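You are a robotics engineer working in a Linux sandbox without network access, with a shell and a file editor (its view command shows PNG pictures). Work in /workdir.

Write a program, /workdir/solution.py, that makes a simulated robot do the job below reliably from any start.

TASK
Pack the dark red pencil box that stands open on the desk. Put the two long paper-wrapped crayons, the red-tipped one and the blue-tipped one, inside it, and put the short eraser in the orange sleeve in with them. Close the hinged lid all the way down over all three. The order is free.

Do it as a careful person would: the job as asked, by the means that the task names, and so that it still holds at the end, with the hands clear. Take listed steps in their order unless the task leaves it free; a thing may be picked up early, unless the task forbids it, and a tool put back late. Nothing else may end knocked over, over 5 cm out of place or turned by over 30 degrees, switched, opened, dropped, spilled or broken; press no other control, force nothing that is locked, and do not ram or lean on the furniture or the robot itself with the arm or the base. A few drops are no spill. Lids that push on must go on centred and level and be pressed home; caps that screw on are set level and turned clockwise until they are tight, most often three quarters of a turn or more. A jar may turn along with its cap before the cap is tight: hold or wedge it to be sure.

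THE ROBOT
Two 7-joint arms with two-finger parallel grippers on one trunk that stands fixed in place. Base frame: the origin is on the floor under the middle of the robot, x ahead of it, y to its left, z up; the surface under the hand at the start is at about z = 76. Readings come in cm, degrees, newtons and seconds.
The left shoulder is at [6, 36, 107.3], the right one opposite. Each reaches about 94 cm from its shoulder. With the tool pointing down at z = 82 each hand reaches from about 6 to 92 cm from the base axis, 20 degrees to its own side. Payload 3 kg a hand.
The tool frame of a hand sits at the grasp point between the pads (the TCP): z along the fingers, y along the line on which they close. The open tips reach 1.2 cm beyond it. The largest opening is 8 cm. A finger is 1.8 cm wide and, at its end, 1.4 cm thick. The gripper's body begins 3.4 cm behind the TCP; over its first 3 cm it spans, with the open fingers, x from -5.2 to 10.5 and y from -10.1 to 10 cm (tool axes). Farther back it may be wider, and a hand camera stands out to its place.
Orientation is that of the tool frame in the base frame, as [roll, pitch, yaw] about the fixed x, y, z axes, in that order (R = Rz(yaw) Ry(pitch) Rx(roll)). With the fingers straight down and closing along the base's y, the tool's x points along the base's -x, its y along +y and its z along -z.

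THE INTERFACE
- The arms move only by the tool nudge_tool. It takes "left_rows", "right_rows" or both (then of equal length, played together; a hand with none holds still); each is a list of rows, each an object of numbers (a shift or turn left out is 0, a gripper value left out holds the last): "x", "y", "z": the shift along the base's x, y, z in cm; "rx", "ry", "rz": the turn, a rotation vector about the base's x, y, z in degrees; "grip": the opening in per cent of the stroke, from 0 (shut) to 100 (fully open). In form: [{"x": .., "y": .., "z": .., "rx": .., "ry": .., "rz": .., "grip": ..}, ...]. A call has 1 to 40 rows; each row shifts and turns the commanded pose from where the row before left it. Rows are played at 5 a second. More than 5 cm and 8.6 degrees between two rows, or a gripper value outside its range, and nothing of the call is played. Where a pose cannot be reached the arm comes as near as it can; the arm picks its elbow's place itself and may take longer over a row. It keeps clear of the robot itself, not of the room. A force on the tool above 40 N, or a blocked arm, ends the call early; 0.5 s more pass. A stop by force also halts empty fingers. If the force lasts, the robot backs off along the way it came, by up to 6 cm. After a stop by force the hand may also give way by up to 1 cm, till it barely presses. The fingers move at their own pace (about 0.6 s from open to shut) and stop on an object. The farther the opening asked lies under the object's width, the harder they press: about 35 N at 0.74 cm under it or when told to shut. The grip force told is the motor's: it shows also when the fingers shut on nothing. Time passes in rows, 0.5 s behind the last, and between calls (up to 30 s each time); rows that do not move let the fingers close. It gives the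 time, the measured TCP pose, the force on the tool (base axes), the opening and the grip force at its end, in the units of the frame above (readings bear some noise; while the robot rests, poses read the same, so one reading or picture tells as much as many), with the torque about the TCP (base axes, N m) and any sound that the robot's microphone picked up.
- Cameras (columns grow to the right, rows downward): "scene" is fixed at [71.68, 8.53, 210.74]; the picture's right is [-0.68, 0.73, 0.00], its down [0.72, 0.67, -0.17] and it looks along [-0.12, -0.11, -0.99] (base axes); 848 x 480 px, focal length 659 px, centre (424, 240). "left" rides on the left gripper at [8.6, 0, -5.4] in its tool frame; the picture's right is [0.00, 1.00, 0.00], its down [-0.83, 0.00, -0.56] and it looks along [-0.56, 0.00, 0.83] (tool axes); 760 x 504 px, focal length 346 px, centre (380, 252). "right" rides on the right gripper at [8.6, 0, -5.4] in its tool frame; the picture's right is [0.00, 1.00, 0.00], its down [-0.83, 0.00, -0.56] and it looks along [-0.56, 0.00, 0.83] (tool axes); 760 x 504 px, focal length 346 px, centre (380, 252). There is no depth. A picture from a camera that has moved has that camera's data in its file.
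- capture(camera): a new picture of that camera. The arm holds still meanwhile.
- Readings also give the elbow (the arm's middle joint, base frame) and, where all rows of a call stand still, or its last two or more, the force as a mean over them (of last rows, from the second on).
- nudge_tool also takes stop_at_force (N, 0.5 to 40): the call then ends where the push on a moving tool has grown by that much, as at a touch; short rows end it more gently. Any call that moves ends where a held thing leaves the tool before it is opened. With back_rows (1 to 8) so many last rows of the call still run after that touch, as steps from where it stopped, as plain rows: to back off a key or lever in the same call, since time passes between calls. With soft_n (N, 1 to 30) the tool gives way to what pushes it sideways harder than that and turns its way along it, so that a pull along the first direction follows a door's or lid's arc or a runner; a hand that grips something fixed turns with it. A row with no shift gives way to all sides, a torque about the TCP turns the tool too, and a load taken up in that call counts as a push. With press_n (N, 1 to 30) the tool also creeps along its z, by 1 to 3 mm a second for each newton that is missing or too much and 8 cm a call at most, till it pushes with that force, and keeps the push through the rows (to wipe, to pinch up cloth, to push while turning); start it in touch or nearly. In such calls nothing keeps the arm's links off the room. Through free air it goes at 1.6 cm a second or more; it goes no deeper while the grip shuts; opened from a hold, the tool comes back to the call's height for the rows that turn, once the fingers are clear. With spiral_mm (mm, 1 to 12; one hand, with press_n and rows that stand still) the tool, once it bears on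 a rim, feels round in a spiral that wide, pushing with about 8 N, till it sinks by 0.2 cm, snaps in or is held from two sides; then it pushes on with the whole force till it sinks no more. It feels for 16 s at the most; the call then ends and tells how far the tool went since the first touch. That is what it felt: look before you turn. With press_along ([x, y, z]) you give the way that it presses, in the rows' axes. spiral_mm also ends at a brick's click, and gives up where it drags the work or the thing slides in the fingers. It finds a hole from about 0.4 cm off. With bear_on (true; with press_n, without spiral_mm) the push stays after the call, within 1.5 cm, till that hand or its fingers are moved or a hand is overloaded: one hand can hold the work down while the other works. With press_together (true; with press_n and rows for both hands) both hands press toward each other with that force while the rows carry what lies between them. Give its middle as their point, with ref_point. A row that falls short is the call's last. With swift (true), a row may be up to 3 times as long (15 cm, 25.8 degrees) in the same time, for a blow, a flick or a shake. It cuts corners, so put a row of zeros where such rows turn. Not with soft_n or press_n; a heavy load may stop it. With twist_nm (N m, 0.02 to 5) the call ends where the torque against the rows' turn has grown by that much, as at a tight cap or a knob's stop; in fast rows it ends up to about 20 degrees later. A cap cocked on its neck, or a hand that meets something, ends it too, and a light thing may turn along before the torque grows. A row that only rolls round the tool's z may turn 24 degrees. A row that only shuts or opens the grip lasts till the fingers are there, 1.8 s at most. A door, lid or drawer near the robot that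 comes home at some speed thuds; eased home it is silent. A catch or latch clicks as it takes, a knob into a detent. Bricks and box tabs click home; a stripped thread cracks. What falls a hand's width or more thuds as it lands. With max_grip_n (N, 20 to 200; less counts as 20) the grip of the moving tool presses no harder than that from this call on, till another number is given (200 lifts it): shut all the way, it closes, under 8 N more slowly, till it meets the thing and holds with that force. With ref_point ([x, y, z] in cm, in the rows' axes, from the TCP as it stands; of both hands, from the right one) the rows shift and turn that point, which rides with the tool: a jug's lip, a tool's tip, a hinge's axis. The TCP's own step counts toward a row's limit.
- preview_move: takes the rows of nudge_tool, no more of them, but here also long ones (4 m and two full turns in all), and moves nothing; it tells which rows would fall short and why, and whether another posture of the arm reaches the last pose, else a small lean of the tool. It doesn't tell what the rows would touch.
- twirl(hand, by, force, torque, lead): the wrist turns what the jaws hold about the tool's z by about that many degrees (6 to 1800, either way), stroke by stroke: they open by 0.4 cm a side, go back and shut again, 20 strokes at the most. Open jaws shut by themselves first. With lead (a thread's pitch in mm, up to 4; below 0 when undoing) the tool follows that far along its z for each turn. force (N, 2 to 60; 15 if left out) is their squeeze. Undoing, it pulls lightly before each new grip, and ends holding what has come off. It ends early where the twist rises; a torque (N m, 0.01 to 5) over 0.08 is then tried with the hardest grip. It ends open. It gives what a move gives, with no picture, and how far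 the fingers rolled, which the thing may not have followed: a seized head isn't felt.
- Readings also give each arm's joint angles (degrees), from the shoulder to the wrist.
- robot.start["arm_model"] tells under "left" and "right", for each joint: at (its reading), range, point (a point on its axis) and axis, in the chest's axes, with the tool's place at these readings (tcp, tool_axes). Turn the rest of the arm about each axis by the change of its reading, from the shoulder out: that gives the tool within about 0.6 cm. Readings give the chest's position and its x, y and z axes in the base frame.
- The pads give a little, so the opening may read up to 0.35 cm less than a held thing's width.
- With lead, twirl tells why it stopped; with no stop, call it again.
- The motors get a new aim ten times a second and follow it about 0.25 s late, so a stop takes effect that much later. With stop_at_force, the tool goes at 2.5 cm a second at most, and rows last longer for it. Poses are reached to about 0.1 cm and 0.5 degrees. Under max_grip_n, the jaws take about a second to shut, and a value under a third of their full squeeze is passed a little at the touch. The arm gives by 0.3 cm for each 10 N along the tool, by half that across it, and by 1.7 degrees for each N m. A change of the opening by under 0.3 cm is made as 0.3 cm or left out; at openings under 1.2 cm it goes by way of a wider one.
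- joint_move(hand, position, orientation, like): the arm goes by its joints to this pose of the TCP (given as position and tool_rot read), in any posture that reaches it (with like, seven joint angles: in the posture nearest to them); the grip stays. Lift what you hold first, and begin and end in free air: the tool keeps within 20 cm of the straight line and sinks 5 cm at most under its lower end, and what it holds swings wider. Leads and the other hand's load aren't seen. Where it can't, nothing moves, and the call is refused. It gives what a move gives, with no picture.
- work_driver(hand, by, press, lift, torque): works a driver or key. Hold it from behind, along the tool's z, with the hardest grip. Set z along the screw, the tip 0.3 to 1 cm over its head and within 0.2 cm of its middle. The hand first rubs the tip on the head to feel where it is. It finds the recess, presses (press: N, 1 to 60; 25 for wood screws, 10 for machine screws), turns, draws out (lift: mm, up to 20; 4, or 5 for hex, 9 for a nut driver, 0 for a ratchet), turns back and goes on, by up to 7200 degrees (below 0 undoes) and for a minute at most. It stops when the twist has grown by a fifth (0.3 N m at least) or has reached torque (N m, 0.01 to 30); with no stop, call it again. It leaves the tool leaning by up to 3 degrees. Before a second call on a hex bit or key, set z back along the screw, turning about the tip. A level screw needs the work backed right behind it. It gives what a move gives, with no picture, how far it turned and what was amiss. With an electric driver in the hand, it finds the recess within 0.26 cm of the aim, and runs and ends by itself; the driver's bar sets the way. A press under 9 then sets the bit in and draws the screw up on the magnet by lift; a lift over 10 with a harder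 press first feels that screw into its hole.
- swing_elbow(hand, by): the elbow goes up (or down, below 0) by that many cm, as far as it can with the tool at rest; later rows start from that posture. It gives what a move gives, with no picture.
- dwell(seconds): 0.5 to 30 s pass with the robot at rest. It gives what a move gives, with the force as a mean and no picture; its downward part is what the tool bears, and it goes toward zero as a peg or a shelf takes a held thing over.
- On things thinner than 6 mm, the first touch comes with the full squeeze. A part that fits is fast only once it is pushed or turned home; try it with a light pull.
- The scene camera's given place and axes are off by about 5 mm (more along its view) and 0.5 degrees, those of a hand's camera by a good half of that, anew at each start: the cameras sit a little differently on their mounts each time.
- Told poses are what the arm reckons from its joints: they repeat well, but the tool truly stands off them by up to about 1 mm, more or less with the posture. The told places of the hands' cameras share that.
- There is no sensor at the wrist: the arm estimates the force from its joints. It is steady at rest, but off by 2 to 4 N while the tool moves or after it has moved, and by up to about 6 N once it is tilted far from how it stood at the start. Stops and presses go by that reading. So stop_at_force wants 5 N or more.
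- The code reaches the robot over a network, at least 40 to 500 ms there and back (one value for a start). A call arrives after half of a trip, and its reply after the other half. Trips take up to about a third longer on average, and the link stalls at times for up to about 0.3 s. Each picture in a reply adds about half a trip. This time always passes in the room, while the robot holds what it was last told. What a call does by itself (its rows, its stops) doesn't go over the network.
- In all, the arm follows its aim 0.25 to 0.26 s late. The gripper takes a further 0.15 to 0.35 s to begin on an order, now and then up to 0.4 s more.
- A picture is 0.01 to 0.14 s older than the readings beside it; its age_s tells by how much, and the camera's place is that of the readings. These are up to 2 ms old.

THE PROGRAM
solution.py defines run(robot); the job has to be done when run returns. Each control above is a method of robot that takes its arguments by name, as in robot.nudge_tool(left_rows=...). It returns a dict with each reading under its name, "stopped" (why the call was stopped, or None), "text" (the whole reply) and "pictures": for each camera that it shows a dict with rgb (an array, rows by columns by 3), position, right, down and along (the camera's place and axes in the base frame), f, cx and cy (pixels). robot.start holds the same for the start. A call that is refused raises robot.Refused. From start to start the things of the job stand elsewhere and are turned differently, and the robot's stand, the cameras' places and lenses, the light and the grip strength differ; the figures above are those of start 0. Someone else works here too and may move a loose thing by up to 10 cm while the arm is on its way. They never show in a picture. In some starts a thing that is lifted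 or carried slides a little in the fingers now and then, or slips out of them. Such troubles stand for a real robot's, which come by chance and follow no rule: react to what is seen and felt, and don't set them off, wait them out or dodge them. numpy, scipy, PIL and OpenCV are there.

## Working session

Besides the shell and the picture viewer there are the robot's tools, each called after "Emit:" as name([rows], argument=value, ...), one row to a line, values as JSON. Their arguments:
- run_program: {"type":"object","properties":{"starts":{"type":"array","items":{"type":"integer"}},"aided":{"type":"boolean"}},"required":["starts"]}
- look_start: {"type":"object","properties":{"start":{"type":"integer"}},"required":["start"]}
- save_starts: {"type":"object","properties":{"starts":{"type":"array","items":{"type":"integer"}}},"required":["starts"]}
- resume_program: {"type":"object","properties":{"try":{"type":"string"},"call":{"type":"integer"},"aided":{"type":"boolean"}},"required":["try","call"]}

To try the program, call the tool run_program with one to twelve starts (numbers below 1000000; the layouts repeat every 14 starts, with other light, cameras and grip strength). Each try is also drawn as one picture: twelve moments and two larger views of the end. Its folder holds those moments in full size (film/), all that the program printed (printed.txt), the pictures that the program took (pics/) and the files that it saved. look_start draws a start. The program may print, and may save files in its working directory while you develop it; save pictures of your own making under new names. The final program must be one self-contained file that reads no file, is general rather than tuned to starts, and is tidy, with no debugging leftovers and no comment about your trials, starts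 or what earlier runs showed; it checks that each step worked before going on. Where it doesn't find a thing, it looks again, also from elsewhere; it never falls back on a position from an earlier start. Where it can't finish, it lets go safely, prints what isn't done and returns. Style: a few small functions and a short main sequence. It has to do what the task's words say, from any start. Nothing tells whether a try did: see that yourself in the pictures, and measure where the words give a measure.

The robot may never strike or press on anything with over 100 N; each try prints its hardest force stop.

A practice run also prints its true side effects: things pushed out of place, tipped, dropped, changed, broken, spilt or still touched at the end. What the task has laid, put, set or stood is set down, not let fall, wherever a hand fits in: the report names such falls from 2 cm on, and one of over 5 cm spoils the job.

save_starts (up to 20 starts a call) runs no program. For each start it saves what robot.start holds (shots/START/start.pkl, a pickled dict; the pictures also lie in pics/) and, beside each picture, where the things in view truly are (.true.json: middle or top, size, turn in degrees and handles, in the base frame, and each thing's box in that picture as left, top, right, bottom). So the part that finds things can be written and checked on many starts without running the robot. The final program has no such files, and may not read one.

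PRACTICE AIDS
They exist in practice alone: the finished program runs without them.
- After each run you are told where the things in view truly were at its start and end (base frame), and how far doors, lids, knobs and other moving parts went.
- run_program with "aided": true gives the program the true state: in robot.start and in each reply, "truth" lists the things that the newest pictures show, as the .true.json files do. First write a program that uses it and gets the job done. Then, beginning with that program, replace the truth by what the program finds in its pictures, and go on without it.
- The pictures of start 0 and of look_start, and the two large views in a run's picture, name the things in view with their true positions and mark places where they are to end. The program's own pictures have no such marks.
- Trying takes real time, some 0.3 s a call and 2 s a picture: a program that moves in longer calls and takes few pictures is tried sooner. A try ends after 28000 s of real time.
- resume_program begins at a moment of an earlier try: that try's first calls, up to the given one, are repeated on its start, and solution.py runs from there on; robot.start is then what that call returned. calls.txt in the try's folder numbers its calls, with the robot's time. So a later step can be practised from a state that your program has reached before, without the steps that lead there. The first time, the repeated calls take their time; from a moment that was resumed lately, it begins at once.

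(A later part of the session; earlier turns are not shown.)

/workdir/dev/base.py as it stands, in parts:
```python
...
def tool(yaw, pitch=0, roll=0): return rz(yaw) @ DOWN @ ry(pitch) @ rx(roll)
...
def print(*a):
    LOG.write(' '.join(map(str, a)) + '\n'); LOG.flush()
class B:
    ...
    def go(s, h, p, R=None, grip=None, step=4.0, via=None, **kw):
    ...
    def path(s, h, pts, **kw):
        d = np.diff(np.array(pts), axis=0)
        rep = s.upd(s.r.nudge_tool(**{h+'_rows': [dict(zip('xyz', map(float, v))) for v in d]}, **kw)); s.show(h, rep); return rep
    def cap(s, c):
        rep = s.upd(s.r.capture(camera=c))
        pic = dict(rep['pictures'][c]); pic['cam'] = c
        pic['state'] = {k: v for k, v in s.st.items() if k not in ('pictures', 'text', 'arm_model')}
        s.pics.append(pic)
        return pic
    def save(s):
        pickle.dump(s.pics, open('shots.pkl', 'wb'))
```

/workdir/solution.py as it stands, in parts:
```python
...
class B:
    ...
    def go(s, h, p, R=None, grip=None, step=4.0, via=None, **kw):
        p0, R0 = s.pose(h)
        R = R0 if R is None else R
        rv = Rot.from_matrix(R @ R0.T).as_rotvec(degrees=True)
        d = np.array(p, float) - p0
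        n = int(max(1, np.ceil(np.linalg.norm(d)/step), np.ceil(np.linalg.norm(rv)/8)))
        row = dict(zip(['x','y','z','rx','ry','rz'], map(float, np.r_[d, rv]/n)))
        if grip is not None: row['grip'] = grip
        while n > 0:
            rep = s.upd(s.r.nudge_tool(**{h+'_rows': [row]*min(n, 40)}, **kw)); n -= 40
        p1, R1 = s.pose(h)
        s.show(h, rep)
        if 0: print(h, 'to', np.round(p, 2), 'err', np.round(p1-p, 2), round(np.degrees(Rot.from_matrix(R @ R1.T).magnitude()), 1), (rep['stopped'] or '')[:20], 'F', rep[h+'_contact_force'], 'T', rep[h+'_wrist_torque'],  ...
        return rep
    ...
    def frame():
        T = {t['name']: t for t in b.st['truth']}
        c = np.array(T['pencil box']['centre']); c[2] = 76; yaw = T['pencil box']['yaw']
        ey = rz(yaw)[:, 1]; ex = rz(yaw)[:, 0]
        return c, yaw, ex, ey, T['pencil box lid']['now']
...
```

```bash
cd /workdir; cut -c1-230 runs/005_start0/log.txt
```

```text
1.8 [45.01, -45.08, 105.01]  F [0.8, 0.8, 1.2] 8.0 [] [([61.6, -5.4, 77.7], 166.0), 100.0]
5.3 [61.91, -3.9, 97.97]  F [-2.7, 1.4, 1.2] 0.0 [] [([61.6, -5.4, 77.7], 166.0), 100.0]
8.2 [62.0, -3.94, 78.48]  F [0.2, 0.9, 1.4] 0.0 [] [([61.6, -5.4, 77.7], 166.0), 100.0]
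11.9 [62.03, -3.93, 77.55] stopped in r F [1.1, -0.5, 2.3] 0.0 [] [([61.7, -5.4, 77.7], 166.0), 100.0]
friction
14.3 [62.24, -4.06, 77.56]  F [-5.1, 2.4, 23.8] 0.0 [('left_mean force', [-4.34, 2.24, 21.17]), ('right_mean force', [0.95, -0.4, 0.32])] [([61.9, -5.6, 77.7], 166.0), 100.0]
18.0 [62.46, -3.59, 77.52]  F [-3.3, -8.4, 24.1] 0.0 [('left_mean force', [-3.89, -8.55, 24.82]), ('right_mean force', [0.97, -0.35, 0.39])] [([62.1, -5.1, 77.7], 166.0), 100.0]
21.8 [62.51, -3.85, 77.53]  F [1.3, 6.9, 24.3] 0.0 [('left_mean force', [0.48, 7.64, 24.81]), ('right_mean force', [0.93, -0.38, 0.36])] [([62.2, -5.4, 77.7], 166.0), 100.0]
23.9 [61.47, -4.0, 96.52]  F [0.4, 0.5, -0.6] 0.0 [] [([61.9, -5.4, 77.7], 167.0), 100.0]
tab
25.4 [60.33, -12.62, 92.82]  F [1.1, 1.4, 0.1] 0.0 [] [([61.9, -5.4, 77.7], 167.0), 100.0]
29.1 [60.17, -12.69, 91.91] stopped in r F [0.8, -0.2, 0.2] 0.0 [] [([61.9, -5.4, 77.7], 167.0), 100.0]
30.8 [60.18, -12.8, 91.9]  F [-0.1, 0.2, 7.6] 0.0 [('left_mean force', [0.07, 0.13, 6.27]), ('right_mean force', [0.07, -0.35, 0.48])] [([62.0, -5.4, 77.7], 167.0), 100.0]
32.8 [60.45, -11.73, 91.98]  F [0.4, 0.2, 7.8] 0.0 [] [([62.0, -5.4, 77.8], 167.0), 94.2]
34.7 [60.54, -10.78, 91.01]  F [0.7, -0.7, 4.2] 0.0 [] [([61.5, -6.8, 79.9], 167.0), 51.8]
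36.6 [60.83, -9.82, 90.51]  F [1.5, 0.8, 0.4] 0.0 [] [([61.5, -7.3, 80.2], 167.0), 38.5]
38.6 [60.99, -8.85, 89.24]  F [0.0, 0.8, 0.9] 0.0 [] [([61.1, -8.5, 80.8], 167.0), 14.8]
40.5 [61.27, -7.87, 88.39]  F [-0.8, 0.0, 6.6] 0.0 [] [([61.0, -9.0, 80.9], 166.0), 2.4]
42.5 [61.47, -6.89, 88.14]  F [-1.5, 0.6, 7.4] 0.0 [] [([61.1, -8.7, 80.8], 167.0), 2.2]
43.6 [61.39, -6.91, 89.74]  F [1.8, -0.5, 1.6] 0.0 [] [([62.0, -5.0, 77.7], 167.0), 2.5]
edge 2.5
44.9 [62.92, -0.97, 84.72]  F [-0.5, -0.5, 0.9] 0.0 [] [([62.0, -5.0, 77.7], 167.0), 2.5]
46.9 [62.92, -0.97, 83.03]  F [0.7, 1.0, 1.8] 0.0 [] [([62.0, -5.0, 77.7], 167.0), 2.5]
48.4 [63.03, -0.88, 82.31]  F [-0.2, -1.2, 5.9] 0.0 [('heard', 'click')] [([62.0, -5.0, 77.7], 167.0), 0.1]
50.0 [63.06, -0.89, 82.28]  F [-4.3, 0.3, 25.0] 0.0 [] [([62.0, -5.0, 77.7], 167.0), -0.0]
51.7 [62.9, -0.82, 82.3]  F [3.6, -0.8, 4.7] 0.0 [] [([61.9, -5.0, 77.7], 167.0), -0.0]
press
53.5 [62.88, -0.84, 82.31] stopped in r F [1.1, -0.8, 0.5] 0.0 [] [([61.9, -5.0, 77.7], 167.0), -0.0]
55.1 [62.78, -0.8, 94.27]  F [-0.5, 0.5, -0.7] 0.0 [] [([61.9, -5.0, 77.7], 167.0), -0.0]
```

```bash
cd /workdir; cat > dev/e5.py <<'EOF'
def run(robot):
    b = B(robot)
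    for c, p in robot.start['pictures'].items():
        b.pics.append(dict(p, cam=c, state={k: v for k, v in b.st.items() if k not in ('pictures', 'text', 'arm_model')}))
    b.go('right', [60, -26, 108], tool(0, 25)); b.go('left', [60, 26, 108], tool(0, 25))
    b.cap('left'); b.cap('right'); b.cap('scene')
    r = robot.preview_move(left_rows=[{'z': -20}, {'x': 15, 'y': -30}, {'x': 10}, {'rz': 120}]); print({k: v for k, v in r.items() if k != 'truth'})
    r = robot.preview_move(left_rows=[{'z': -10}, {'rz': -170}]); print({k: v for k, v in r.items() if k != 'truth'})
    r = robot.preview_move(left_rows=[{'y': -10}, {'y': -8}, {'y': -4}], right_rows=[{'y': 10}, {'y': 8}, {'y': 4}]); print({k: v for k, v in r.items() if k != 'truth'})
    b.go('right', [48, -45, 102], tool(25, 10)); b.go('left', [60, 0, 108], tool(0, 25))
    b.cap('left'); b.cap('right')
    b.save()
EOF
cat dev/base.py dev/e5.py > solution.py
```

```text
(no output)
```

Emit:
run_program(starts=[11,12], aided=true)

```text
start 11: the program ran to its end; ended at 11 s after 12 calls; force stops 0; side effects: none; picture: runs/006_start11/film.png
truly, at the start (base frame, cm): crayon middle [72.4, 32.3, 76.4], turned 100.0 degrees; pencil box middle [59.9, -3.6, 77.7], turned 11.0 degrees; crayon middle [52.0, 30.1, 76.4], turned 67.0 degrees; eraser middle [69.3, -42.6, 76.6], turned 127.0 degrees; pencil box lid middle [58.5, 4.1, 84.7], turned to 100.0 degrees (shut 0.0, open 100.0); hole press lever middle [81.6, -41.0, 89.5], turned to -0.0 degrees (shut 0.0, open 30.0)
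truly, at the end (base frame, cm): crayon middle [72.4, 32.3, 76.4], turned 100.0 degrees; pencil box middle [59.9, -3.6, 77.7], turned 11.0 degrees; crayon middle [52.0, 30.1, 76.4], turned 67.0 degrees; eraser middle [69.3, -42.6, 76.6], turned 127.0 degrees; pencil box lid middle [58.5, 4.1, 84.7], turned to 100.0 degrees (shut 0.0, open 100.0); hole press lever middle [81.6, -41.0, 89.5], turned to -0.0 degrees (shut 0.0, open 30.0); chipboard scrap middle [78.2, -32.9, 76.1], turned -20.0 degrees; embosser crank middle [79.3, -69.0, 87.2], turned to 0.0 degrees (shut 0.0, open 720.0); chipboard scrap middle [79.0, -20.1, 76.1], turned -65.0 degrees; hole press pin middle [86.5, -41.0, 83.0], slid to -0.0 (shut 0.0, open 2.2); right desk drawer middle [68.1, -55.0, 65.3], slid to 0.0 (shut 0.0, open 32.0); middle desk drawer middle [68.1, 0.0, 65.3], slid to 0.0 (shut 0.0, open 32.0); pink craft mat middle [90.8, 0.0, 76.1], turned -103.0 degrees
truly, parts that move: pencil box lid turns from 0 (shut) to 100 (open) degrees: 100 at the start, 100 to 100 on the way, 100 at the end; hole press lever turns from 0 (shut) to 30 (open) degrees: -0 at the start, -0 to -0 on the way, -0 at the end; hole press pin slides from 0 (shut) to 22 (open) mm: -0 at the start, -0 to -0 on the way, -0 at the end; right desk drawer slides from 0 (shut) to 320 (open) mm: 0 at the start, 0 to 0 on the way, 0 at the end; middle desk drawer slides from 0 (shut) to 320 (open) mm: 0 at the start, 0 to 0 on the way, 0 at the end; embosser crank turns from 0 (shut) to 720 (open) degrees: 0 at the start, 0 to 0 on the way, 0 at the end

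start 12: the program ran to its end; ended at 9 s after 12 calls; force stops 0; side effects: none; picture: runs/006_start12/film.png
truly, at the start (base frame, cm): crayon middle [47.2, 26.8, 76.4], turned -106.0 degrees; pencil box middle [62.4, -19.2, 77.7], turned -88.0 degrees; crayon middle [61.9, 15.2, 76.4], turned -151.0 degrees; eraser middle [65.5, -42.9, 76.6], turned -101.0 degrees; pencil box lid middle [70.2, -19.0, 84.7], turned to 100.0 degrees (shut 0.0, open 100.0); hole press lever middle [76.6, -41.0, 89.5], turned to -0.0 degrees (shut 0.0, open 30.0); chipboard scrap middle [80.1, 23.9, 76.1], turned -105.0 degrees; chipboard scrap middle [73.2, -33.0, 76.1], turned -20.0 degrees; pink craft mat middle [85.8, 0.0, 76.1], turned -103.0 degrees; ink pad middle [79.0, 33.0, 76.8], turned -90.0 degrees; hole press pin middle [81.5, -41.0, 83.0], slid to -0.0 (shut 0.0, open 2.2)
truly, at the end (base frame, cm): crayon middle [47.2, 26.8, 76.4], turned -106.0 degrees; pencil box middle [62.4, -19.2, 77.7], turned -88.0 degrees; crayon middle [61.9, 15.2, 76.4], turned -151.0 degrees; eraser middle [65.5, -42.9, 76.6], turned -101.0 degrees; pencil box lid middle [70.2, -19.0, 84.7], turned to 100.0 degrees (shut 0.0, open 100.0); hole press lever middle [76.6, -41.0, 89.5], turned to -0.0 degrees (shut 0.0, open 30.0); chipboard scrap middle [73.2, -33.0, 76.1], turned -20.0 degrees; embosser crank middle [74.3, -69.0, 87.2], turned to 0.0 degrees (shut 0.0, open 720.0); hole press pin middle [81.5, -41.0, 83.0], slid to -0.0 (shut 0.0, open 2.2); chipboard scrap middle [74.0, -20.1, 76.1], turned -65.0 degrees; pink craft mat middle [85.8, 0.0, 76.1], turned -103.0 degrees; right desk drawer middle [63.1, -55.0, 65.3], slid to 0.0 (shut 0.0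, open 32.0); hole press middle [80.2, -41.0, 81.0], turned -90.0 degrees; sequin pot lid middle [89.3, -4.9, 77.8], turned -90.0 degrees; middle desk drawer middle [63.1, 0.0, 65.3], slid to 0.0 (shut 0.0, open 32.0); sequin pot middle [89.3, -4.9, 76.9], turned -90.0 degrees
truly, parts that move: pencil box lid turns from 0 (shut) to 100 (open) degrees: 100 at the start, 100 to 100 on the way, 100 at the end; hole press lever turns from 0 (shut) to 30 (open) degrees: -0 at the start, -0 to -0 on the way, -0 at the end; hole press pin slides from 0 (shut) to 22 (open) mm: -0 at the start, -0 to -0 on the way, -0 at the end; right desk drawer slides from 0 (shut) to 320 (open) mm: 0 at the start, 0 to 0 on the way, 0 at the end; embosser bed slides from 0 (shut) to 120 (open) mm: 0 at the start, 0 to 0 on the way, 0 at the end; middle desk drawer slides from 0 (shut) to 320 (open) mm: 0 at the start, 0 to 0 on the way, 0 at the end; embosser crank turns from 0 (shut) to 720 (open) degrees: 0 at the start, 0 to 0 on the way, 0 at the end
```

```bash
cd /workdir; cut -c1-1500 runs/*_start12/log.txt | sed -n 3,5p; python3 -c "
import sys,glob; sys.path.insert(0,'dev')
from vis import *
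out=[]
for s in (11,12):
    P=pickle.load(open(glob.glob(f'runs/*_start{s}/shots.pkl')[0],'rb'))
    out.append(np.hstack([P[4]['rgb'],P[3]['rgb']]))
save('a',np.vstack(out))
"
```

```text
{'stopped': None, 'text': 'left hand would fall short: row 2, 3, 4 (row 2: the arm is stretched; short by 9.5 cm and 0.0 degrees; no clear posture reaches the last pose from here)', 'left hand would fall short': 'row 2, 3, 4 (row 2: the arm is stretched; short by 9.5 cm and 0.0 degrees; no clear posture reaches the last pose from here)', 'pictures': {}}
{'stopped': None, 'text': 'every row is in reach', 'every row is in reach': '', 'pictures': {}}
{'stopped': None, 'text': 'left hand would fall short: row 3 (row 3: the arm would meet the other arm; short by 1.1 cm and 0.0 degrees; another posture of the arm reaches the last pose)', 'left hand would fall short': 'row 3 (row 3: the arm would meet the other arm; short by 1.1 cm and 0.0 degrees; another posture of the arm reaches the last pose)', 'pictures': {}}
```

View /workdir/pics/a.png

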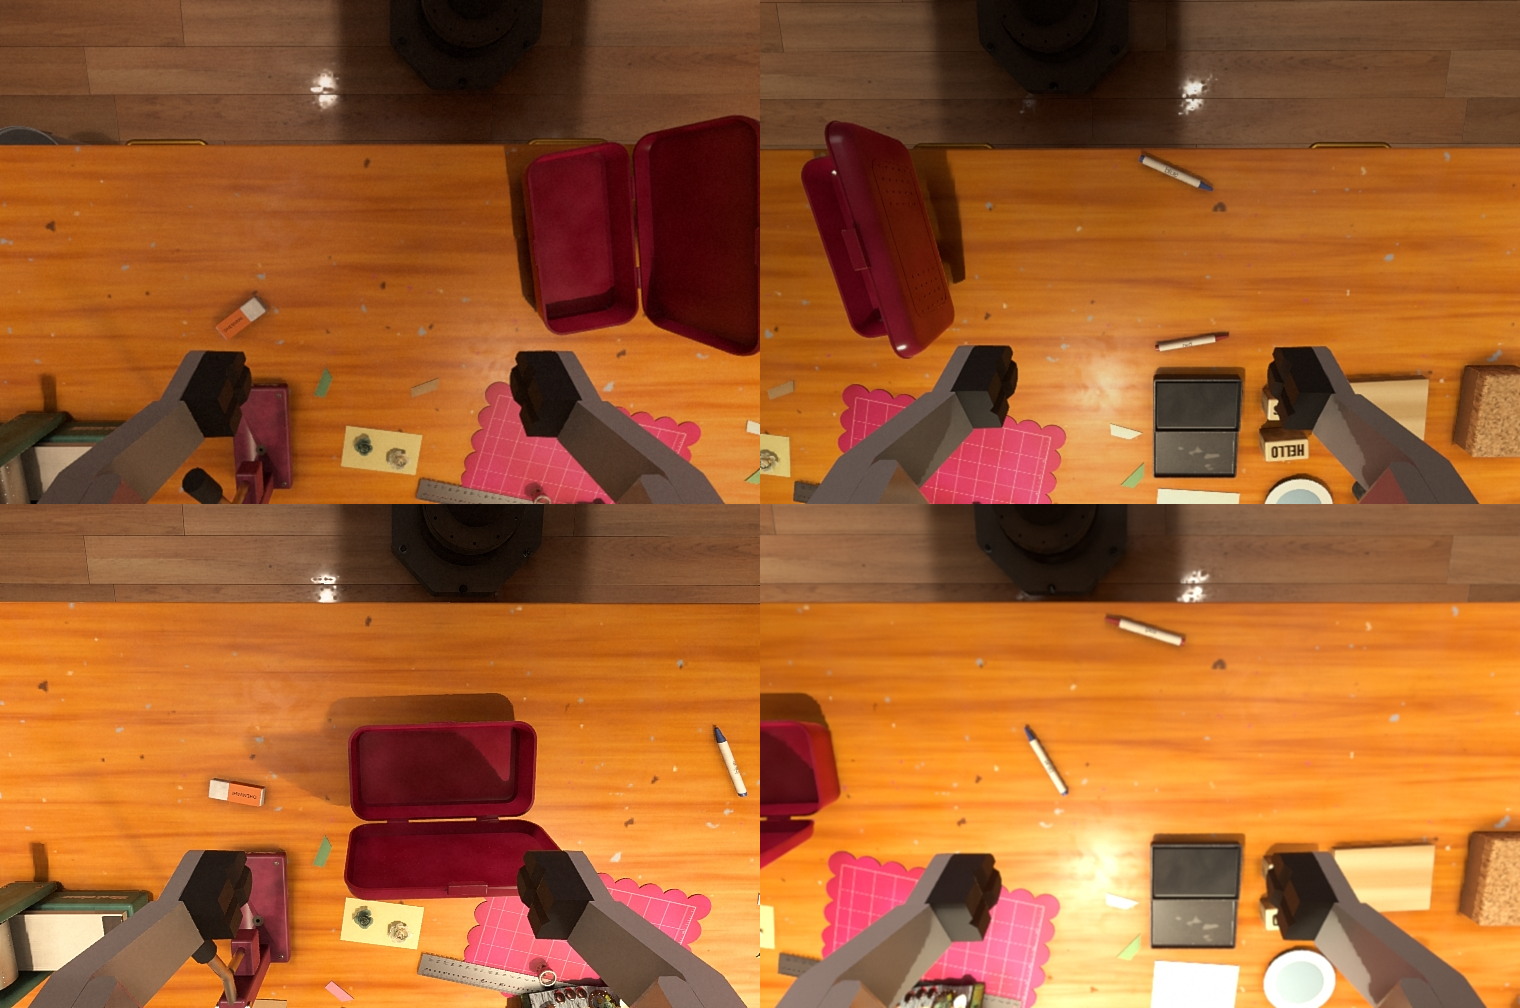

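```bash
cd /workdir; cat > dev/p1_head.py <<'EOF'
"""Pack two crayons and an eraser into the open pencil box and shut its lid.

Lengths are in cm and angles in degrees. A hand pose is [x, y, z, yaw, lean]: yaw is the way
the hand's camera faces, and lean tips the hand's body back toward the camera's side.
"""
from dataclasses import dataclass, replace
from itertools import product

import cv2
import numpy as np
from scipy import ndimage, optimize
from scipy.spatial.distance import cdist
from scipy.spatial.transform import Rotation

DESK = 76.0                      # height of the desk top
TRAVEL = DESK + 22.0             # a hand at this height passes over the open lid
SIDE = {"left": 1, "right": -1}
UP = np.array([0.0, 0.0, 1.0, 0.0, 0.0])

# The box, in its own frame: x along it, y toward the hinge, z up from the desk.
HALF_LENGTH, HALF_WIDTH, CORNER = 10.15, 5.25, 2.2
RIM, FLOOR, WALL, TAPER = 3.4, 0.3, 0.2, 0.1
HINGE, LID_DEPTH, LID_OPEN = 5.55, 1.85, 100.0
LID_HALF_SHUT = 52.0             # from here on, a push on the lid pins the box to the desk

SIZES = {"red crayon": (9.2, 0.8, 0.8), "blue crayon": (9.2, 0.8, 0.8), "eraser": (6.2, 2.2, 1.2)}


class Setback(Exception):
    """A step did not work out; the scene has to be looked at again."""


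# ---------------------------------------------------------------- geometry

def heading(yaw):
    return np.array([np.cos(np.radians(yaw)), np.sin(np.radians(yaw)), 0.0])


def turn(yaw):
    return np.column_stack([heading(yaw), heading(yaw + 90), [0, 0, 1]])


def wrap(angle, about=0.0):
    return (angle - about + 180) % 360 - 180 + about


def grid(*axes):
    return np.array(list(product(*axes)), float)


def rounded_rectangle(x, y, half_x, half_y, radius):
    """Signed distance from the outline of a rectangle with round corners."""
    qx, qy = np.abs(x) - half_x + radius, np.abs(y) - half_y + radius
    return np.hypot(qx.clip(0), qy.clip(0)) + np.maximum(qx, qy).clip(None, 0) - radius


def prism(across, along):
    """Signed distance from a prism, given those from its outline and from its end faces."""
    return np.hypot(across.clip(0), along.clip(0)) + np.maximum(across, along).clip(None, 0)


@dataclass(frozen=True)
class Placed:
    x: float
    y: float
    yaw: float

    def world(self, points):
        return np.asarray(points, float) @ turn(self.yaw).T + [self.x, self.y, DESK]

    def local(self, points):
        return (np.asarray(points, float) - [self.x, self.y, DESK]) @ turn(self.yaw)

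    def shift_from(self, other):
        """How far a point near either end lies from where it lies on the other."""
        ends = grid((-4, 4), (0,), (0,))
        return np.linalg.norm(self.world(ends) - other.world(ends), axis=1).max()


@dataclass(frozen=True)
class Item(Placed):
    """A crayon or the eraser; yaw points to the crayon's tip or the eraser's bare end."""
    name: str

    def distance(self, points):
        length, width, height = SIZES[self.name]
        x, y, z = np.moveaxis(self.local(points), -1, 0)
        return prism(rounded_rectangle(x, y, length / 2, width / 2, 0.1), z - height - FLOOR)


@dataclass(frozen=True)
class Box(Placed):
    lid: float = LID_OPEN

    def lid_axes(self):
        """Rows: along the hinge, from the hinge to the lid's front, out of the lid's top."""
        c, s = np.cos(np.radians(self.lid)), np.sin(np.radians(self.lid))
        return np.array([[1, 0, 0], [0, -c, s], [0, s, c]])

    def on_lid(self, points):
        return self.world(np.asarray(points, float) @ self.lid_axes() + [0, HINGE, RIM])

    def wall_distance(self, points):
        x, y, z = np.moveaxis(self.local(points), -1, 0)
        inset = TAPER * (RIM - z).clip(0) + WALL / 2
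        outline = rounded_rectangle(x, y, HALF_LENGTH, HALF_WIDTH, CORNER) + inset
        return prism(np.abs(outline) - WALL / 2, z - RIM)

    def lid_distance(self, points):
        x, r, n = np.moveaxis((self.local(points) - [0, HINGE, RIM]) @ self.lid_axes().T, -1, 0)
        shell = prism(rounded_rectangle(x, r - HINGE, HALF_LENGTH, HALF_WIDTH, CORNER),
                      np.abs(n - LID_DEPTH / 2) - LID_DEPTH / 2)
        tab = prism(rounded_rectangle(x, r - HINGE - HALF_WIDTH - 0.2, 1.6, 0.2, 0.1), np.abs(n) - 1.0)
        return np.minimum(shell, tab)

    def distance(self, points):
        return np.minimum(self.wall_distance(points), self.lid_distance(points))

    def holds(self, item):
        half = SIZES[item.name][0] / 2
        x, y, _ = self.local(item.world(grid((-half, half), (0,), (0,)))).T
        return bool((rounded_rectangle(x, y, HALF_LENGTH, HALF_WIDTH, CORNER) < 0.2).all())


# ---------------------------------------------------------------- the hands

def tool_axes(poses):
    """Rotation matrices (columns: the tool's axes) of one pose or an array of poses."""
    yaw, lean = np.radians(np.moveaxis(np.asarray(poses, float)[..., 3:], -1, 0))
    ahead = np.stack([np.cos(yaw), np.sin(yaw), 0 * yaw], -1)
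    z = ahead * np.sin(lean)[..., None] - np.cos(lean)[..., None] * [0, 0, 1]
    y = np.stack([-np.sin(yaw), np.cos(yaw), 0 * yaw], -1)
    return np.stack([np.cross(y, z), y, z], -1)


def on_tool(poses, points):
    """Points of the tool frame in the base frame, for one pose or an array of poses."""
    poses = np.asarray(poses, float)
    return points @ np.swapaxes(tool_axes(poses), -1, -2) + poses[..., None, :3]


def backed_off(pose, by):
    """The pose drawn back along the fingers."""
    return pose - by * np.r_[tool_axes(pose)[:, 2], 0, 0]


def finger_points(gap):
    profile = ((1.2, 1.4), (0.3, 1.45), (-0.6, 1.5), (-1.2, 1.85), (-1.8, 2.25), (-2.5, 2.6))
    return np.vstack([grid((-0.95, 0, 0.95), (-gap / 2 - thick, -gap / 2, gap / 2, gap / 2 + thick), (z,))
                      for z, thick in profile])


BODY_POINTS = np.vstack(
    [grid((-half, half), np.linspace(-10.2, 10.2, 13), (z,))
     for z, half in ((-3.4, 1.7), (-5, 2.1), (-7.5, 2.7), (-10, 3.1))]
    + [grid((-5.2,), (-1.7, 0, 1.7), (-4.4, -6.3, -8.1))]
    + [grid((x,), (-1.4, 1.4), (z,)) for x, z in ((9.3, -4.7), (11, -7), (7.5, -6.1), (5.5, -8))]
    + [grid((-4.5, 4.5), (-2, 2), (-11, -14)), grid((-3, 3), (-9.3, -6, 6, 9.3), (-11.5, -15))])
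ELBOW_RADIUS = 7.0               # of the joint housing and the forearm behind the wrist


class Rig:
    """The robot with its latest readings."""

    def __init__(self, robot):
        self.robot, self.now = robot, dict(robot.start)
        chest, axes = np.array(self.now["chest position"]), np.array(self.now["chest axes"])
        self.shoulder = {hand: chest + self.now["arm_model"][hand]["point"][0] @ axes for hand in SIDE}

    def call(self, control, **arguments):
        reply = getattr(self.robot, control)(**arguments)
        self.now.update(reply)
        return reply

    def gap(self, hand):
        return self.now[f"{hand}_finger_gap"]

    def rotation(self, hand):
        return Rotation.from_euler("xyz", self.now[f"{hand}_tool_rot"], degrees=True).as_matrix()

    def bearing(self, hand, poses):
        out = np.asarray(poses)[..., :2] - self.shoulder[hand][:2]
        return np.degrees(np.arctan2(out[..., 1], out[..., 0]))

    def pose(self, hand):
        """The measured pose, its yaw unwound to match the wrist joint."""
        position, axes = self.now[f"{hand}_position"], self.rotation(hand)
        wrist = self.now[f"{hand}_joint angles"][6]
        yaw = wrap(np.degrees(np.arctan2(-axes[0, 1], axes[1, 1])),
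                   self.bearing(hand, position) + SIDE[hand] * wrist)
        return np.r_[position, yaw, np.degrees(np.arctan2(axes[:, 2] @ heading(yaw), -axes[2, 2]))]

    def unwound(self, hand, poses):
        """The poses with their yaw on the turn that the wrist joint allows, and the turn left to its stops."""
        poses = np.array(poses, float)
        low, high = self.now["arm_model"][hand]["range"][6]
        middle = self.bearing(hand, poses) + SIDE[hand] * (low + high) / 2
        poses[..., 3] = wrap(poses[..., 3], middle)
        return poses, (high - low) / 2 - np.abs(poses[..., 3] - middle)

    def forearm(self, hand, poses):
        """Rough places of the joint housing behind the wrist and of two points up the forearm."""
        axis = tool_axes(poses)[..., 2]
        wrist = np.asarray(poses)[..., :3] - 20.7 * axis
        inward = self.shoulder[hand] - wrist
        inward -= axis * (inward * axis).sum(-1, keepdims=True)
        housing = wrist + 8.8 * inward / np.linalg.norm(inward, axis=-1, keepdims=True)
        toward = self.shoulder[hand] + [0, 0, 30] - housing
        return np.stack([housing + share * toward for share in (0, 0.18, 0.36)], -2)

    def ease(self, hand, poses):
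        """Rough comfort of poses: 0 at the end of the arm's reach or the wrist's turn, 1 well within both."""
        spare = 71.0 - np.linalg.norm(self.forearm(hand, poses)[..., 0, :] - self.shoulder[hand], axis=-1)
        return np.minimum(spare / 4, (self.unwound(hand, poses)[1] - 6) / 20).clip(None, 1)

    def rows(self, hand, poses):
        """Rows that lead from the measured pose through the given ones."""
        places = np.vstack([self.now[f"{hand}_position"], np.asarray(poses)[:, :3]])
        axes = Rotation.from_matrix(np.concatenate([[self.rotation(hand)], tool_axes(poses)]))
        steps = np.hstack([np.diff(places, axis=0), (axes[1:] * axes[:-1].inv()).as_rotvec(degrees=True)])
        return [dict(zip(("x", "y", "z", "rx", "ry", "rz"), step.tolist())) for step in steps]

    def reaches(self, hand, path):
        poses = stepped([self.pose(hand), *path], 30, 45)
        return "fall short" not in self.robot.preview_move(**{f"{hand}_rows": self.rows(hand, poses)})["text"]

    def move(self, paths, step=4.0, gap=None, **options):
        """Lead each hand through its poses, by so many cm a row; tell why it stopped early, if it did."""
        rows = {hand: self.rows(hand, stepped([self.pose(hand), *path], step, 7)) for hand, path in paths.items()}
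        count = max(map(len, rows.values()))
        for hand in rows:
            rows[hand] += [{"z": 0.0}] * (count - len(rows[hand]))
            if gap is not None:
                rows[hand][0]["grip"] = gap / 8 * 100
        for first in range(0, count, 40):
            part = {f"{hand}_rows": rows[hand][first:first + 40] for hand in rows}
            stopped = self.call("nudge_tool", **part, **options)["stopped"]
            if stopped:
                return stopped
        return None

    def go(self, hand, *path, **options):
        """A move through free air that has to arrive."""
        stopped = self.move({hand: path}, **options)
        if not stopped and np.linalg.norm(self.pose(hand)[:3] - path[-1][:3]) > 0.3:
            stopped = self.move({hand: path[-1:]}, step=1.0)
        if stopped or np.linalg.norm(self.pose(hand)[:3] - path[-1][:3]) > 0.8:
            raise Setback(f"the {hand} hand did not get where it was sent ({stopped})")

    def feel(self, hand, pose, step=0.15):
        """Creep toward a pose until something is touched; tell whether it was."""
        return bool(self.move({hand: [pose]}, step=step, stop_at_force=6))

    def grip(self, hand, gap):
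        rows = [{"grip": gap / 8 * 100}] + [{"z": 0.0}] * 3
        self.call("nudge_tool", **{f"{hand}_rows": rows}, max_grip_n=25)

    def press(self, hand, force, **options):
        rows = [{"z": 0.0}] * 8
        return self.call("nudge_tool", **{f"{hand}_rows": rows}, press_n=force, press_along=[0, 0, -1], **options)


def stepped(path, shift, swing):
    """The poses after a path's first, cut into steps of at most so many cm and degrees."""
    poses = []
    for a, b in zip(path, path[1:]):
        count = int(np.ceil(max(np.linalg.norm((b - a)[:3]) / shift, np.linalg.norm((b - a)[3:]) / swing, 1)))
        poses += list(np.linspace(a, b, count + 1)[1:])
    return np.array(poses)


def at_height(pose, z):
    return np.r_[pose[:2], z, pose[3:]]


EOF
cat > dev/p3_plan.py <<'EOF'
# ---------------------------------------------------------------- planning

@dataclass(frozen=True)
class Hold:
    """How a hand holds an item: its lean, and how far ahead of the fingers the item's middle lies."""
    name: str
    lean: float
    ahead: float

    @property
    def height(self):
        """Of the TCP over the surface, when the fingertips just touch that."""
        return 1.2 * np.cos(np.radians(self.lean)) + 0.9 * np.sin(np.radians(self.lean))

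    @property
    def release_gap(self):
        return SIZES[self.name][1] + 0.9

    def poses(self, middles, yaws, surface):
        """Hand poses that have the item's middle at these places."""
        xy = middles[:, :2] - self.ahead * np.column_stack([np.cos(np.radians(yaws)), np.sin(np.radians(yaws))])
        return np.column_stack([xy, 0 * yaws + surface + self.height + 0.12, yaws, 0 * yaws + self.lean])

    def item_points(self):
        """The held item's lower outline in the tool frame."""
        length, width, _ = SIZES[self.name]
        points = grid(np.linspace(-length / 2, length / 2, 7) + self.ahead, (-width / 2, width / 2), (0.3 - self.height,))
        return points @ tool_axes([0, 0, 0, 0, self.lean])


def room(rig, scene, hand, poses, points, name):
    """Least distance of the tool's points and the forearm from the box and the other items, for each pose."""
    places = on_tool(poses, points)
    others = [item for item in scene.items.values() if item.name != name]
    gaps = [thing.distance(places).min(-1) for thing in (scene.box, *others)]
    return np.min(gaps + [scene.box.lid_distance(rig.forearm(hand, poses)).min(-1) - ELBOW_RADIUS], axis=0)


def places_in_box(rig, scene, hand, hold):
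    """Scored poses that lay the held item on the box's floor, best first.

    The hand is twice as wide as the box, so it goes in nearly lengthwise with its camera away
    from the lid, and a crayon comes to lie aslant. Crayons keep to one end, the eraser to the other.
    """
    box = scene.box
    x, y, slant = grid(np.arange(-6.5, 7, 1.0), (-1.4, -0.7, -0.3, 0, 0.3), np.arange(-48, 49, 8)).T
    poses = hold.poses(box.world(np.column_stack([x, y, 0 * x])), box.yaw + 90 + slant, DESK + FLOOR)
    poses, ease = rig.unwound(hand, poses)[0], rig.ease(hand, poses)
    points = np.vstack([BODY_POINTS, finger_points(hold.release_gap), hold.item_points()])
    gap = room(rig, scene, hand, poses, points, hold.name)
    left_end = np.sign(box.local(rig.shoulder["left"])[0])
    score = 3 * gap.clip(None, 0.9) + 0.6 * ease + 0.06 * x * left_end * (-1 if hold.name == "eraser" else 1)
    return [(score[i], poses[i]) for i in np.argsort(-score) if gap[i] > 0.15 and ease[i] > 0]


def places_on_desk(rig, scene, hand, hold):
    """Scored poses that lay the held item on bare desk where both hands get at it, best first."""
    x, y, yaws = grid(np.arange(44, 70, 3.0), np.arange(-24, 25, 3.0), np.arange(0, 360, 45)).T
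    bare = np.array([scene.is_bare(*place) for place in zip(x, y)])
    if not bare.any():
        return []
    poses = hold.poses(np.column_stack([x, y])[bare], yaws[bare], DESK)
    poses, ease = rig.unwound(hand, poses)[0], np.min([rig.ease(h, poses) for h in SIDE], axis=0)
    points = np.vstack([BODY_POINTS, finger_points(4.0), hold.item_points()])
    gap = room(rig, scene, hand, poses, points, hold.name)
    gap = np.minimum(gap, room(rig, scene, hand, poses + 8 * UP, points, hold.name))
    score = 0.3 * gap.clip(None, 4) + ease - 0.03 * np.abs(poses[:, 1])
    return [(score[i], poses[i]) for i in np.argsort(-score) if gap[i] > 1.5 and ease[i] > 0]


def opening(name, skew):
    """Finger gap for coming down over an item that lies askew between the fingers."""
    return (SIZES[name][1] + 1.9 * np.sin(np.radians(abs(skew)))) / np.cos(np.radians(skew)) + 1.8


def grasps(rig, scene, item):
    """Scored ways (score, hand, hold, pose, finger gap) to come down on an item along the fingers."""
    found = []
    reach = SIZES[item.name][0] / 2
    for hand, lean, ahead, flip, skew in product(
            SIDE, (0, 12, 22), (0.0, 0.7, 1.4, 2.1), (0, 180), (0, -15, 15, -30, 30)):
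        hold, gap = Hold(item.name, lean, ahead), opening(item.name, skew)
        pose = hold.poses(np.array([[item.x, item.y]]), np.array([item.yaw + flip]), DESK)[0]
        pose = rig.unwound(hand, pose + [0, 0, 0, skew, 0])[0]
        way = np.array([backed_off(pose, by) for by in (0, 2.5, 5, 8, 11, 14, 17)])
        ease = rig.ease(hand, way).min()
        if ease <= 0:
            continue
        points = np.vstack([BODY_POINTS, finger_points(gap)])
        free = min(room(rig, scene, hand, way, points, item.name).min(),
                   scene.clutter_distance(on_tool(way, points)).min())
        if free > 0.1:
            score = (2.5 * min(free, 1.2) + 0.3 * min(free, 3) + 0.6 * ease
                     - 0.015 * lean - 0.02 * abs(skew) - 0.6 * ahead / reach)
            found.append((score, hand, hold, pose, gap))
    return found


def choose_grasp(rig, scene, item, hand_in_use=None):
    """The best grasp after which the item can be laid in the box or, failing that, where it is easier to get at."""
    options = grasps(rig, scene, item)
    for places in (places_in_box, places_on_desk):
        targets = {key: places(rig, scene, *key)[:1] for key in {option[1:3] for option in options}}
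        ranked = [(score + targets[hand, hold][0][0] + 0.5 * (hand == hand_in_use), hand, hold, pose, gap)
                  for score, hand, hold, pose, gap in options if targets[hand, hold]]
        for _, hand, hold, pose, gap in sorted(ranked, key=lambda option: -option[0])[:12]:
            target, hover = targets[hand, hold][0][1], hover_over(pose)
            if rig.reaches(hand, [hover, pose, hover, at_height(target, TRAVEL), target]):
                return hand, hold, pose, gap, places
    raise Setback(f"no hand gets at the {item.name}")


def hover_over(pose):
    """Where the way down to a pose, along the fingers, leaves the travelling height."""
    return backed_off(pose, (TRAVEL - pose[2]) / np.cos(np.radians(pose[4])))


def carrying_path(rig, scene, hand, hold, target):
    """Poses that lift the held item and bring it over its target, no higher than need be."""
    start = rig.pose(hand)
    points = np.vstack([BODY_POINTS, finger_points(hold.release_gap), hold.item_points()])
    for z in (DESK + 10, DESK + 14, DESK + 18, TRAVEL):
        path = [backed_off(start, max(z - start[2], 0) / np.cos(np.radians(start[4]))), at_height(target, z)]
        way = stepped(path, 1.5, 6)
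        if (room(rig, scene, hand, way, points, hold.name).min() > 1.5
                and scene.clutter_distance(on_tool(way, points)).min() > 2):
            break
    return path


def lid_stroke(box, x, yaw, lean, angles, radii):
    """Poses that keep the shut fingertips against the lid's top while it turns through these angles."""
    axes = tool_axes([0, 0, 0, yaw, lean])
    poses = []
    for angle, radius in zip(angles, radii):
        lid = replace(box, lid=angle)
        normal = turn(box.yaw) @ lid.lid_axes()[2]
        stand_off = np.abs(normal @ axes[:, :2]) @ [0.9, 1.4]
        poses.append(np.r_[lid.on_lid([x, radius, LID_DEPTH + stand_off]) - 1.2 * axes[:, 2], yaw, lean])
    return np.array(poses)


def strokes(rig, box, hand, places, leans, angles, radii):
    """Scored strokes with which a hand can turn the lid without its body meeting the box."""
    found = []
    for x, yaw, lean in product(places, box.yaw + np.arange(0, 360, 30), leans):
        poses = lid_stroke(box, x, yaw, lean, angles, radii)
        poses[:, 3] = rig.unwound(hand, poses[0])[0][3]
        ease = rig.ease(hand, np.vstack([poses, at_height(poses[0], TRAVEL)])).min()
        gap = min(replace(box, lid=min(angle, box.lid)).distance(on_tool(pose, BODY_POINTS)).min()
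                  for angle, pose in zip(angles, poses))
        if ease > 0 and gap > 1.0:
            across = abs(np.cos(np.radians(yaw - box.yaw)))
            found.append((ease - 0.02 * abs(x) - 0.2 * across, poses))
    return found


def rim_holds(rig, box, hand):
    """Scored poses with shut fingertips on the rim near a front corner, clear of the closing lid."""
    found = []
    points = np.vstack([BODY_POINTS, finger_points(0)])
    spots = ((10.05, -2.5), (9.4, -4.5), (6.5, -5.15))
    for end, (x, y), yaw, lean in product((-1, 1), spots, box.yaw + np.arange(0, 360, 15), (0, 20)):
        pose = backed_off(np.r_[box.world([end * x, y, RIM]), yaw, lean], 1.2)
        pose = rig.unwound(hand, pose)[0]
        ease = rig.ease(hand, [pose, at_height(pose, TRAVEL)]).min()
        gap = min(replace(box, lid=angle).lid_distance(on_tool(pose, points)).min()
                  for angle in np.linspace(LID_HALF_SHUT - 3, box.lid, 8))
        if ease > 0 and gap > 0.7:
            found.append((ease + 0.5 * min(gap, 1.5), pose))
    return found


def arm_spheres(rig, hand, poses):
    """Middles and radii of spheres that cover a hand and its forearm at all of these poses."""
    shape = np.array([[0, y, -6.7, 4.3] for y in (-7.5, -2.5, 2.5, 7.5)] + [[0, y, -13, 4] for y in (-6, 6)]
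                     + [[0, 0, z, 5.5] for z in (-15, -22, -27)] + [[-4, 0, -6.3, 2.7], [9.3, 0, -6.6, 2.5], [0, 0, -1, 3]])
    middles = np.concatenate([on_tool(poses, shape[:, :3]), rig.forearm(hand, poses)], axis=1)
    return middles.reshape(-1, 3), np.tile(np.r_[shape[:, 3], [ELBOW_RADIUS] * 3], len(poses))


def choose_hold_and_stroke(rig, box):
    """One hand's hold on the rim and the other's stroke to half shut the lid, with the arms well apart."""
    angles = np.linspace(box.lid + 10, LID_HALF_SHUT, 10)
    options = []
    for holder, pusher in (("left", "right"), ("right", "left")):
        pushes = [(score, poses, arm_spheres(rig, pusher, np.vstack([poses[::3], poses[0] + 7 * UP])))
                  for score, poses in strokes(rig, box, pusher, (-7, -3.5, 0, 3.5, 7), (0, 20), angles, [8.8] * 10)]
        for hold_score, pose in rim_holds(rig, box, holder):
            middles, radii = arm_spheres(rig, holder, np.array([pose + z * UP for z in (0, 6, 12)]))
            for push_score, poses, (others, other_radii) in pushes:
                apart = (cdist(middles, others) - radii[:, None] - other_radii).min()
                if apart > 1:
                    options.append((hold_score + push_score + 0.4 * min(apart, 6), holder, pose, pusher, poses))
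    for _, holder, pose, pusher, poses in sorted(options, key=lambda option: -option[0])[:40]:
        if (rig.reaches(holder, [at_height(pose, TRAVEL), pose])
                and rig.reaches(pusher, [at_height(poses[0], TRAVEL), *poses])):
            return holder, pose, pusher, poses
    raise Setback("the hands cannot both get at the box")


def choose_last_stroke(rig, box):
    """A hand and its stroke from the half-shut lid down to the catch."""
    angles = np.linspace(box.lid + 10, 5, 12)
    options = [(score, hand, poses) for hand in SIDE
               for score, poses in strokes(rig, box, hand, (0,), (0,), angles, np.linspace(9.4, 8.9, 12))]
    for _, hand, poses in sorted(options, key=lambda option: -option[0])[:12]:
        if rig.reaches(hand, [at_height(poses[0], TRAVEL), *poses]):
            return hand, poses
    raise Setback("no hand gets at the lid")


EOF
cat > dev/p4_act.py <<'EOF'
# ---------------------------------------------------------------- the job

def lookout(hand, y=44.0):
    """A pose high at the hand's own side, looking down on the desk and out of the other hand's way."""
    return np.array([60.0, SIDE[hand] * y, DESK + 34, 0.0, -20.0])


def withdraw(rig, hand):
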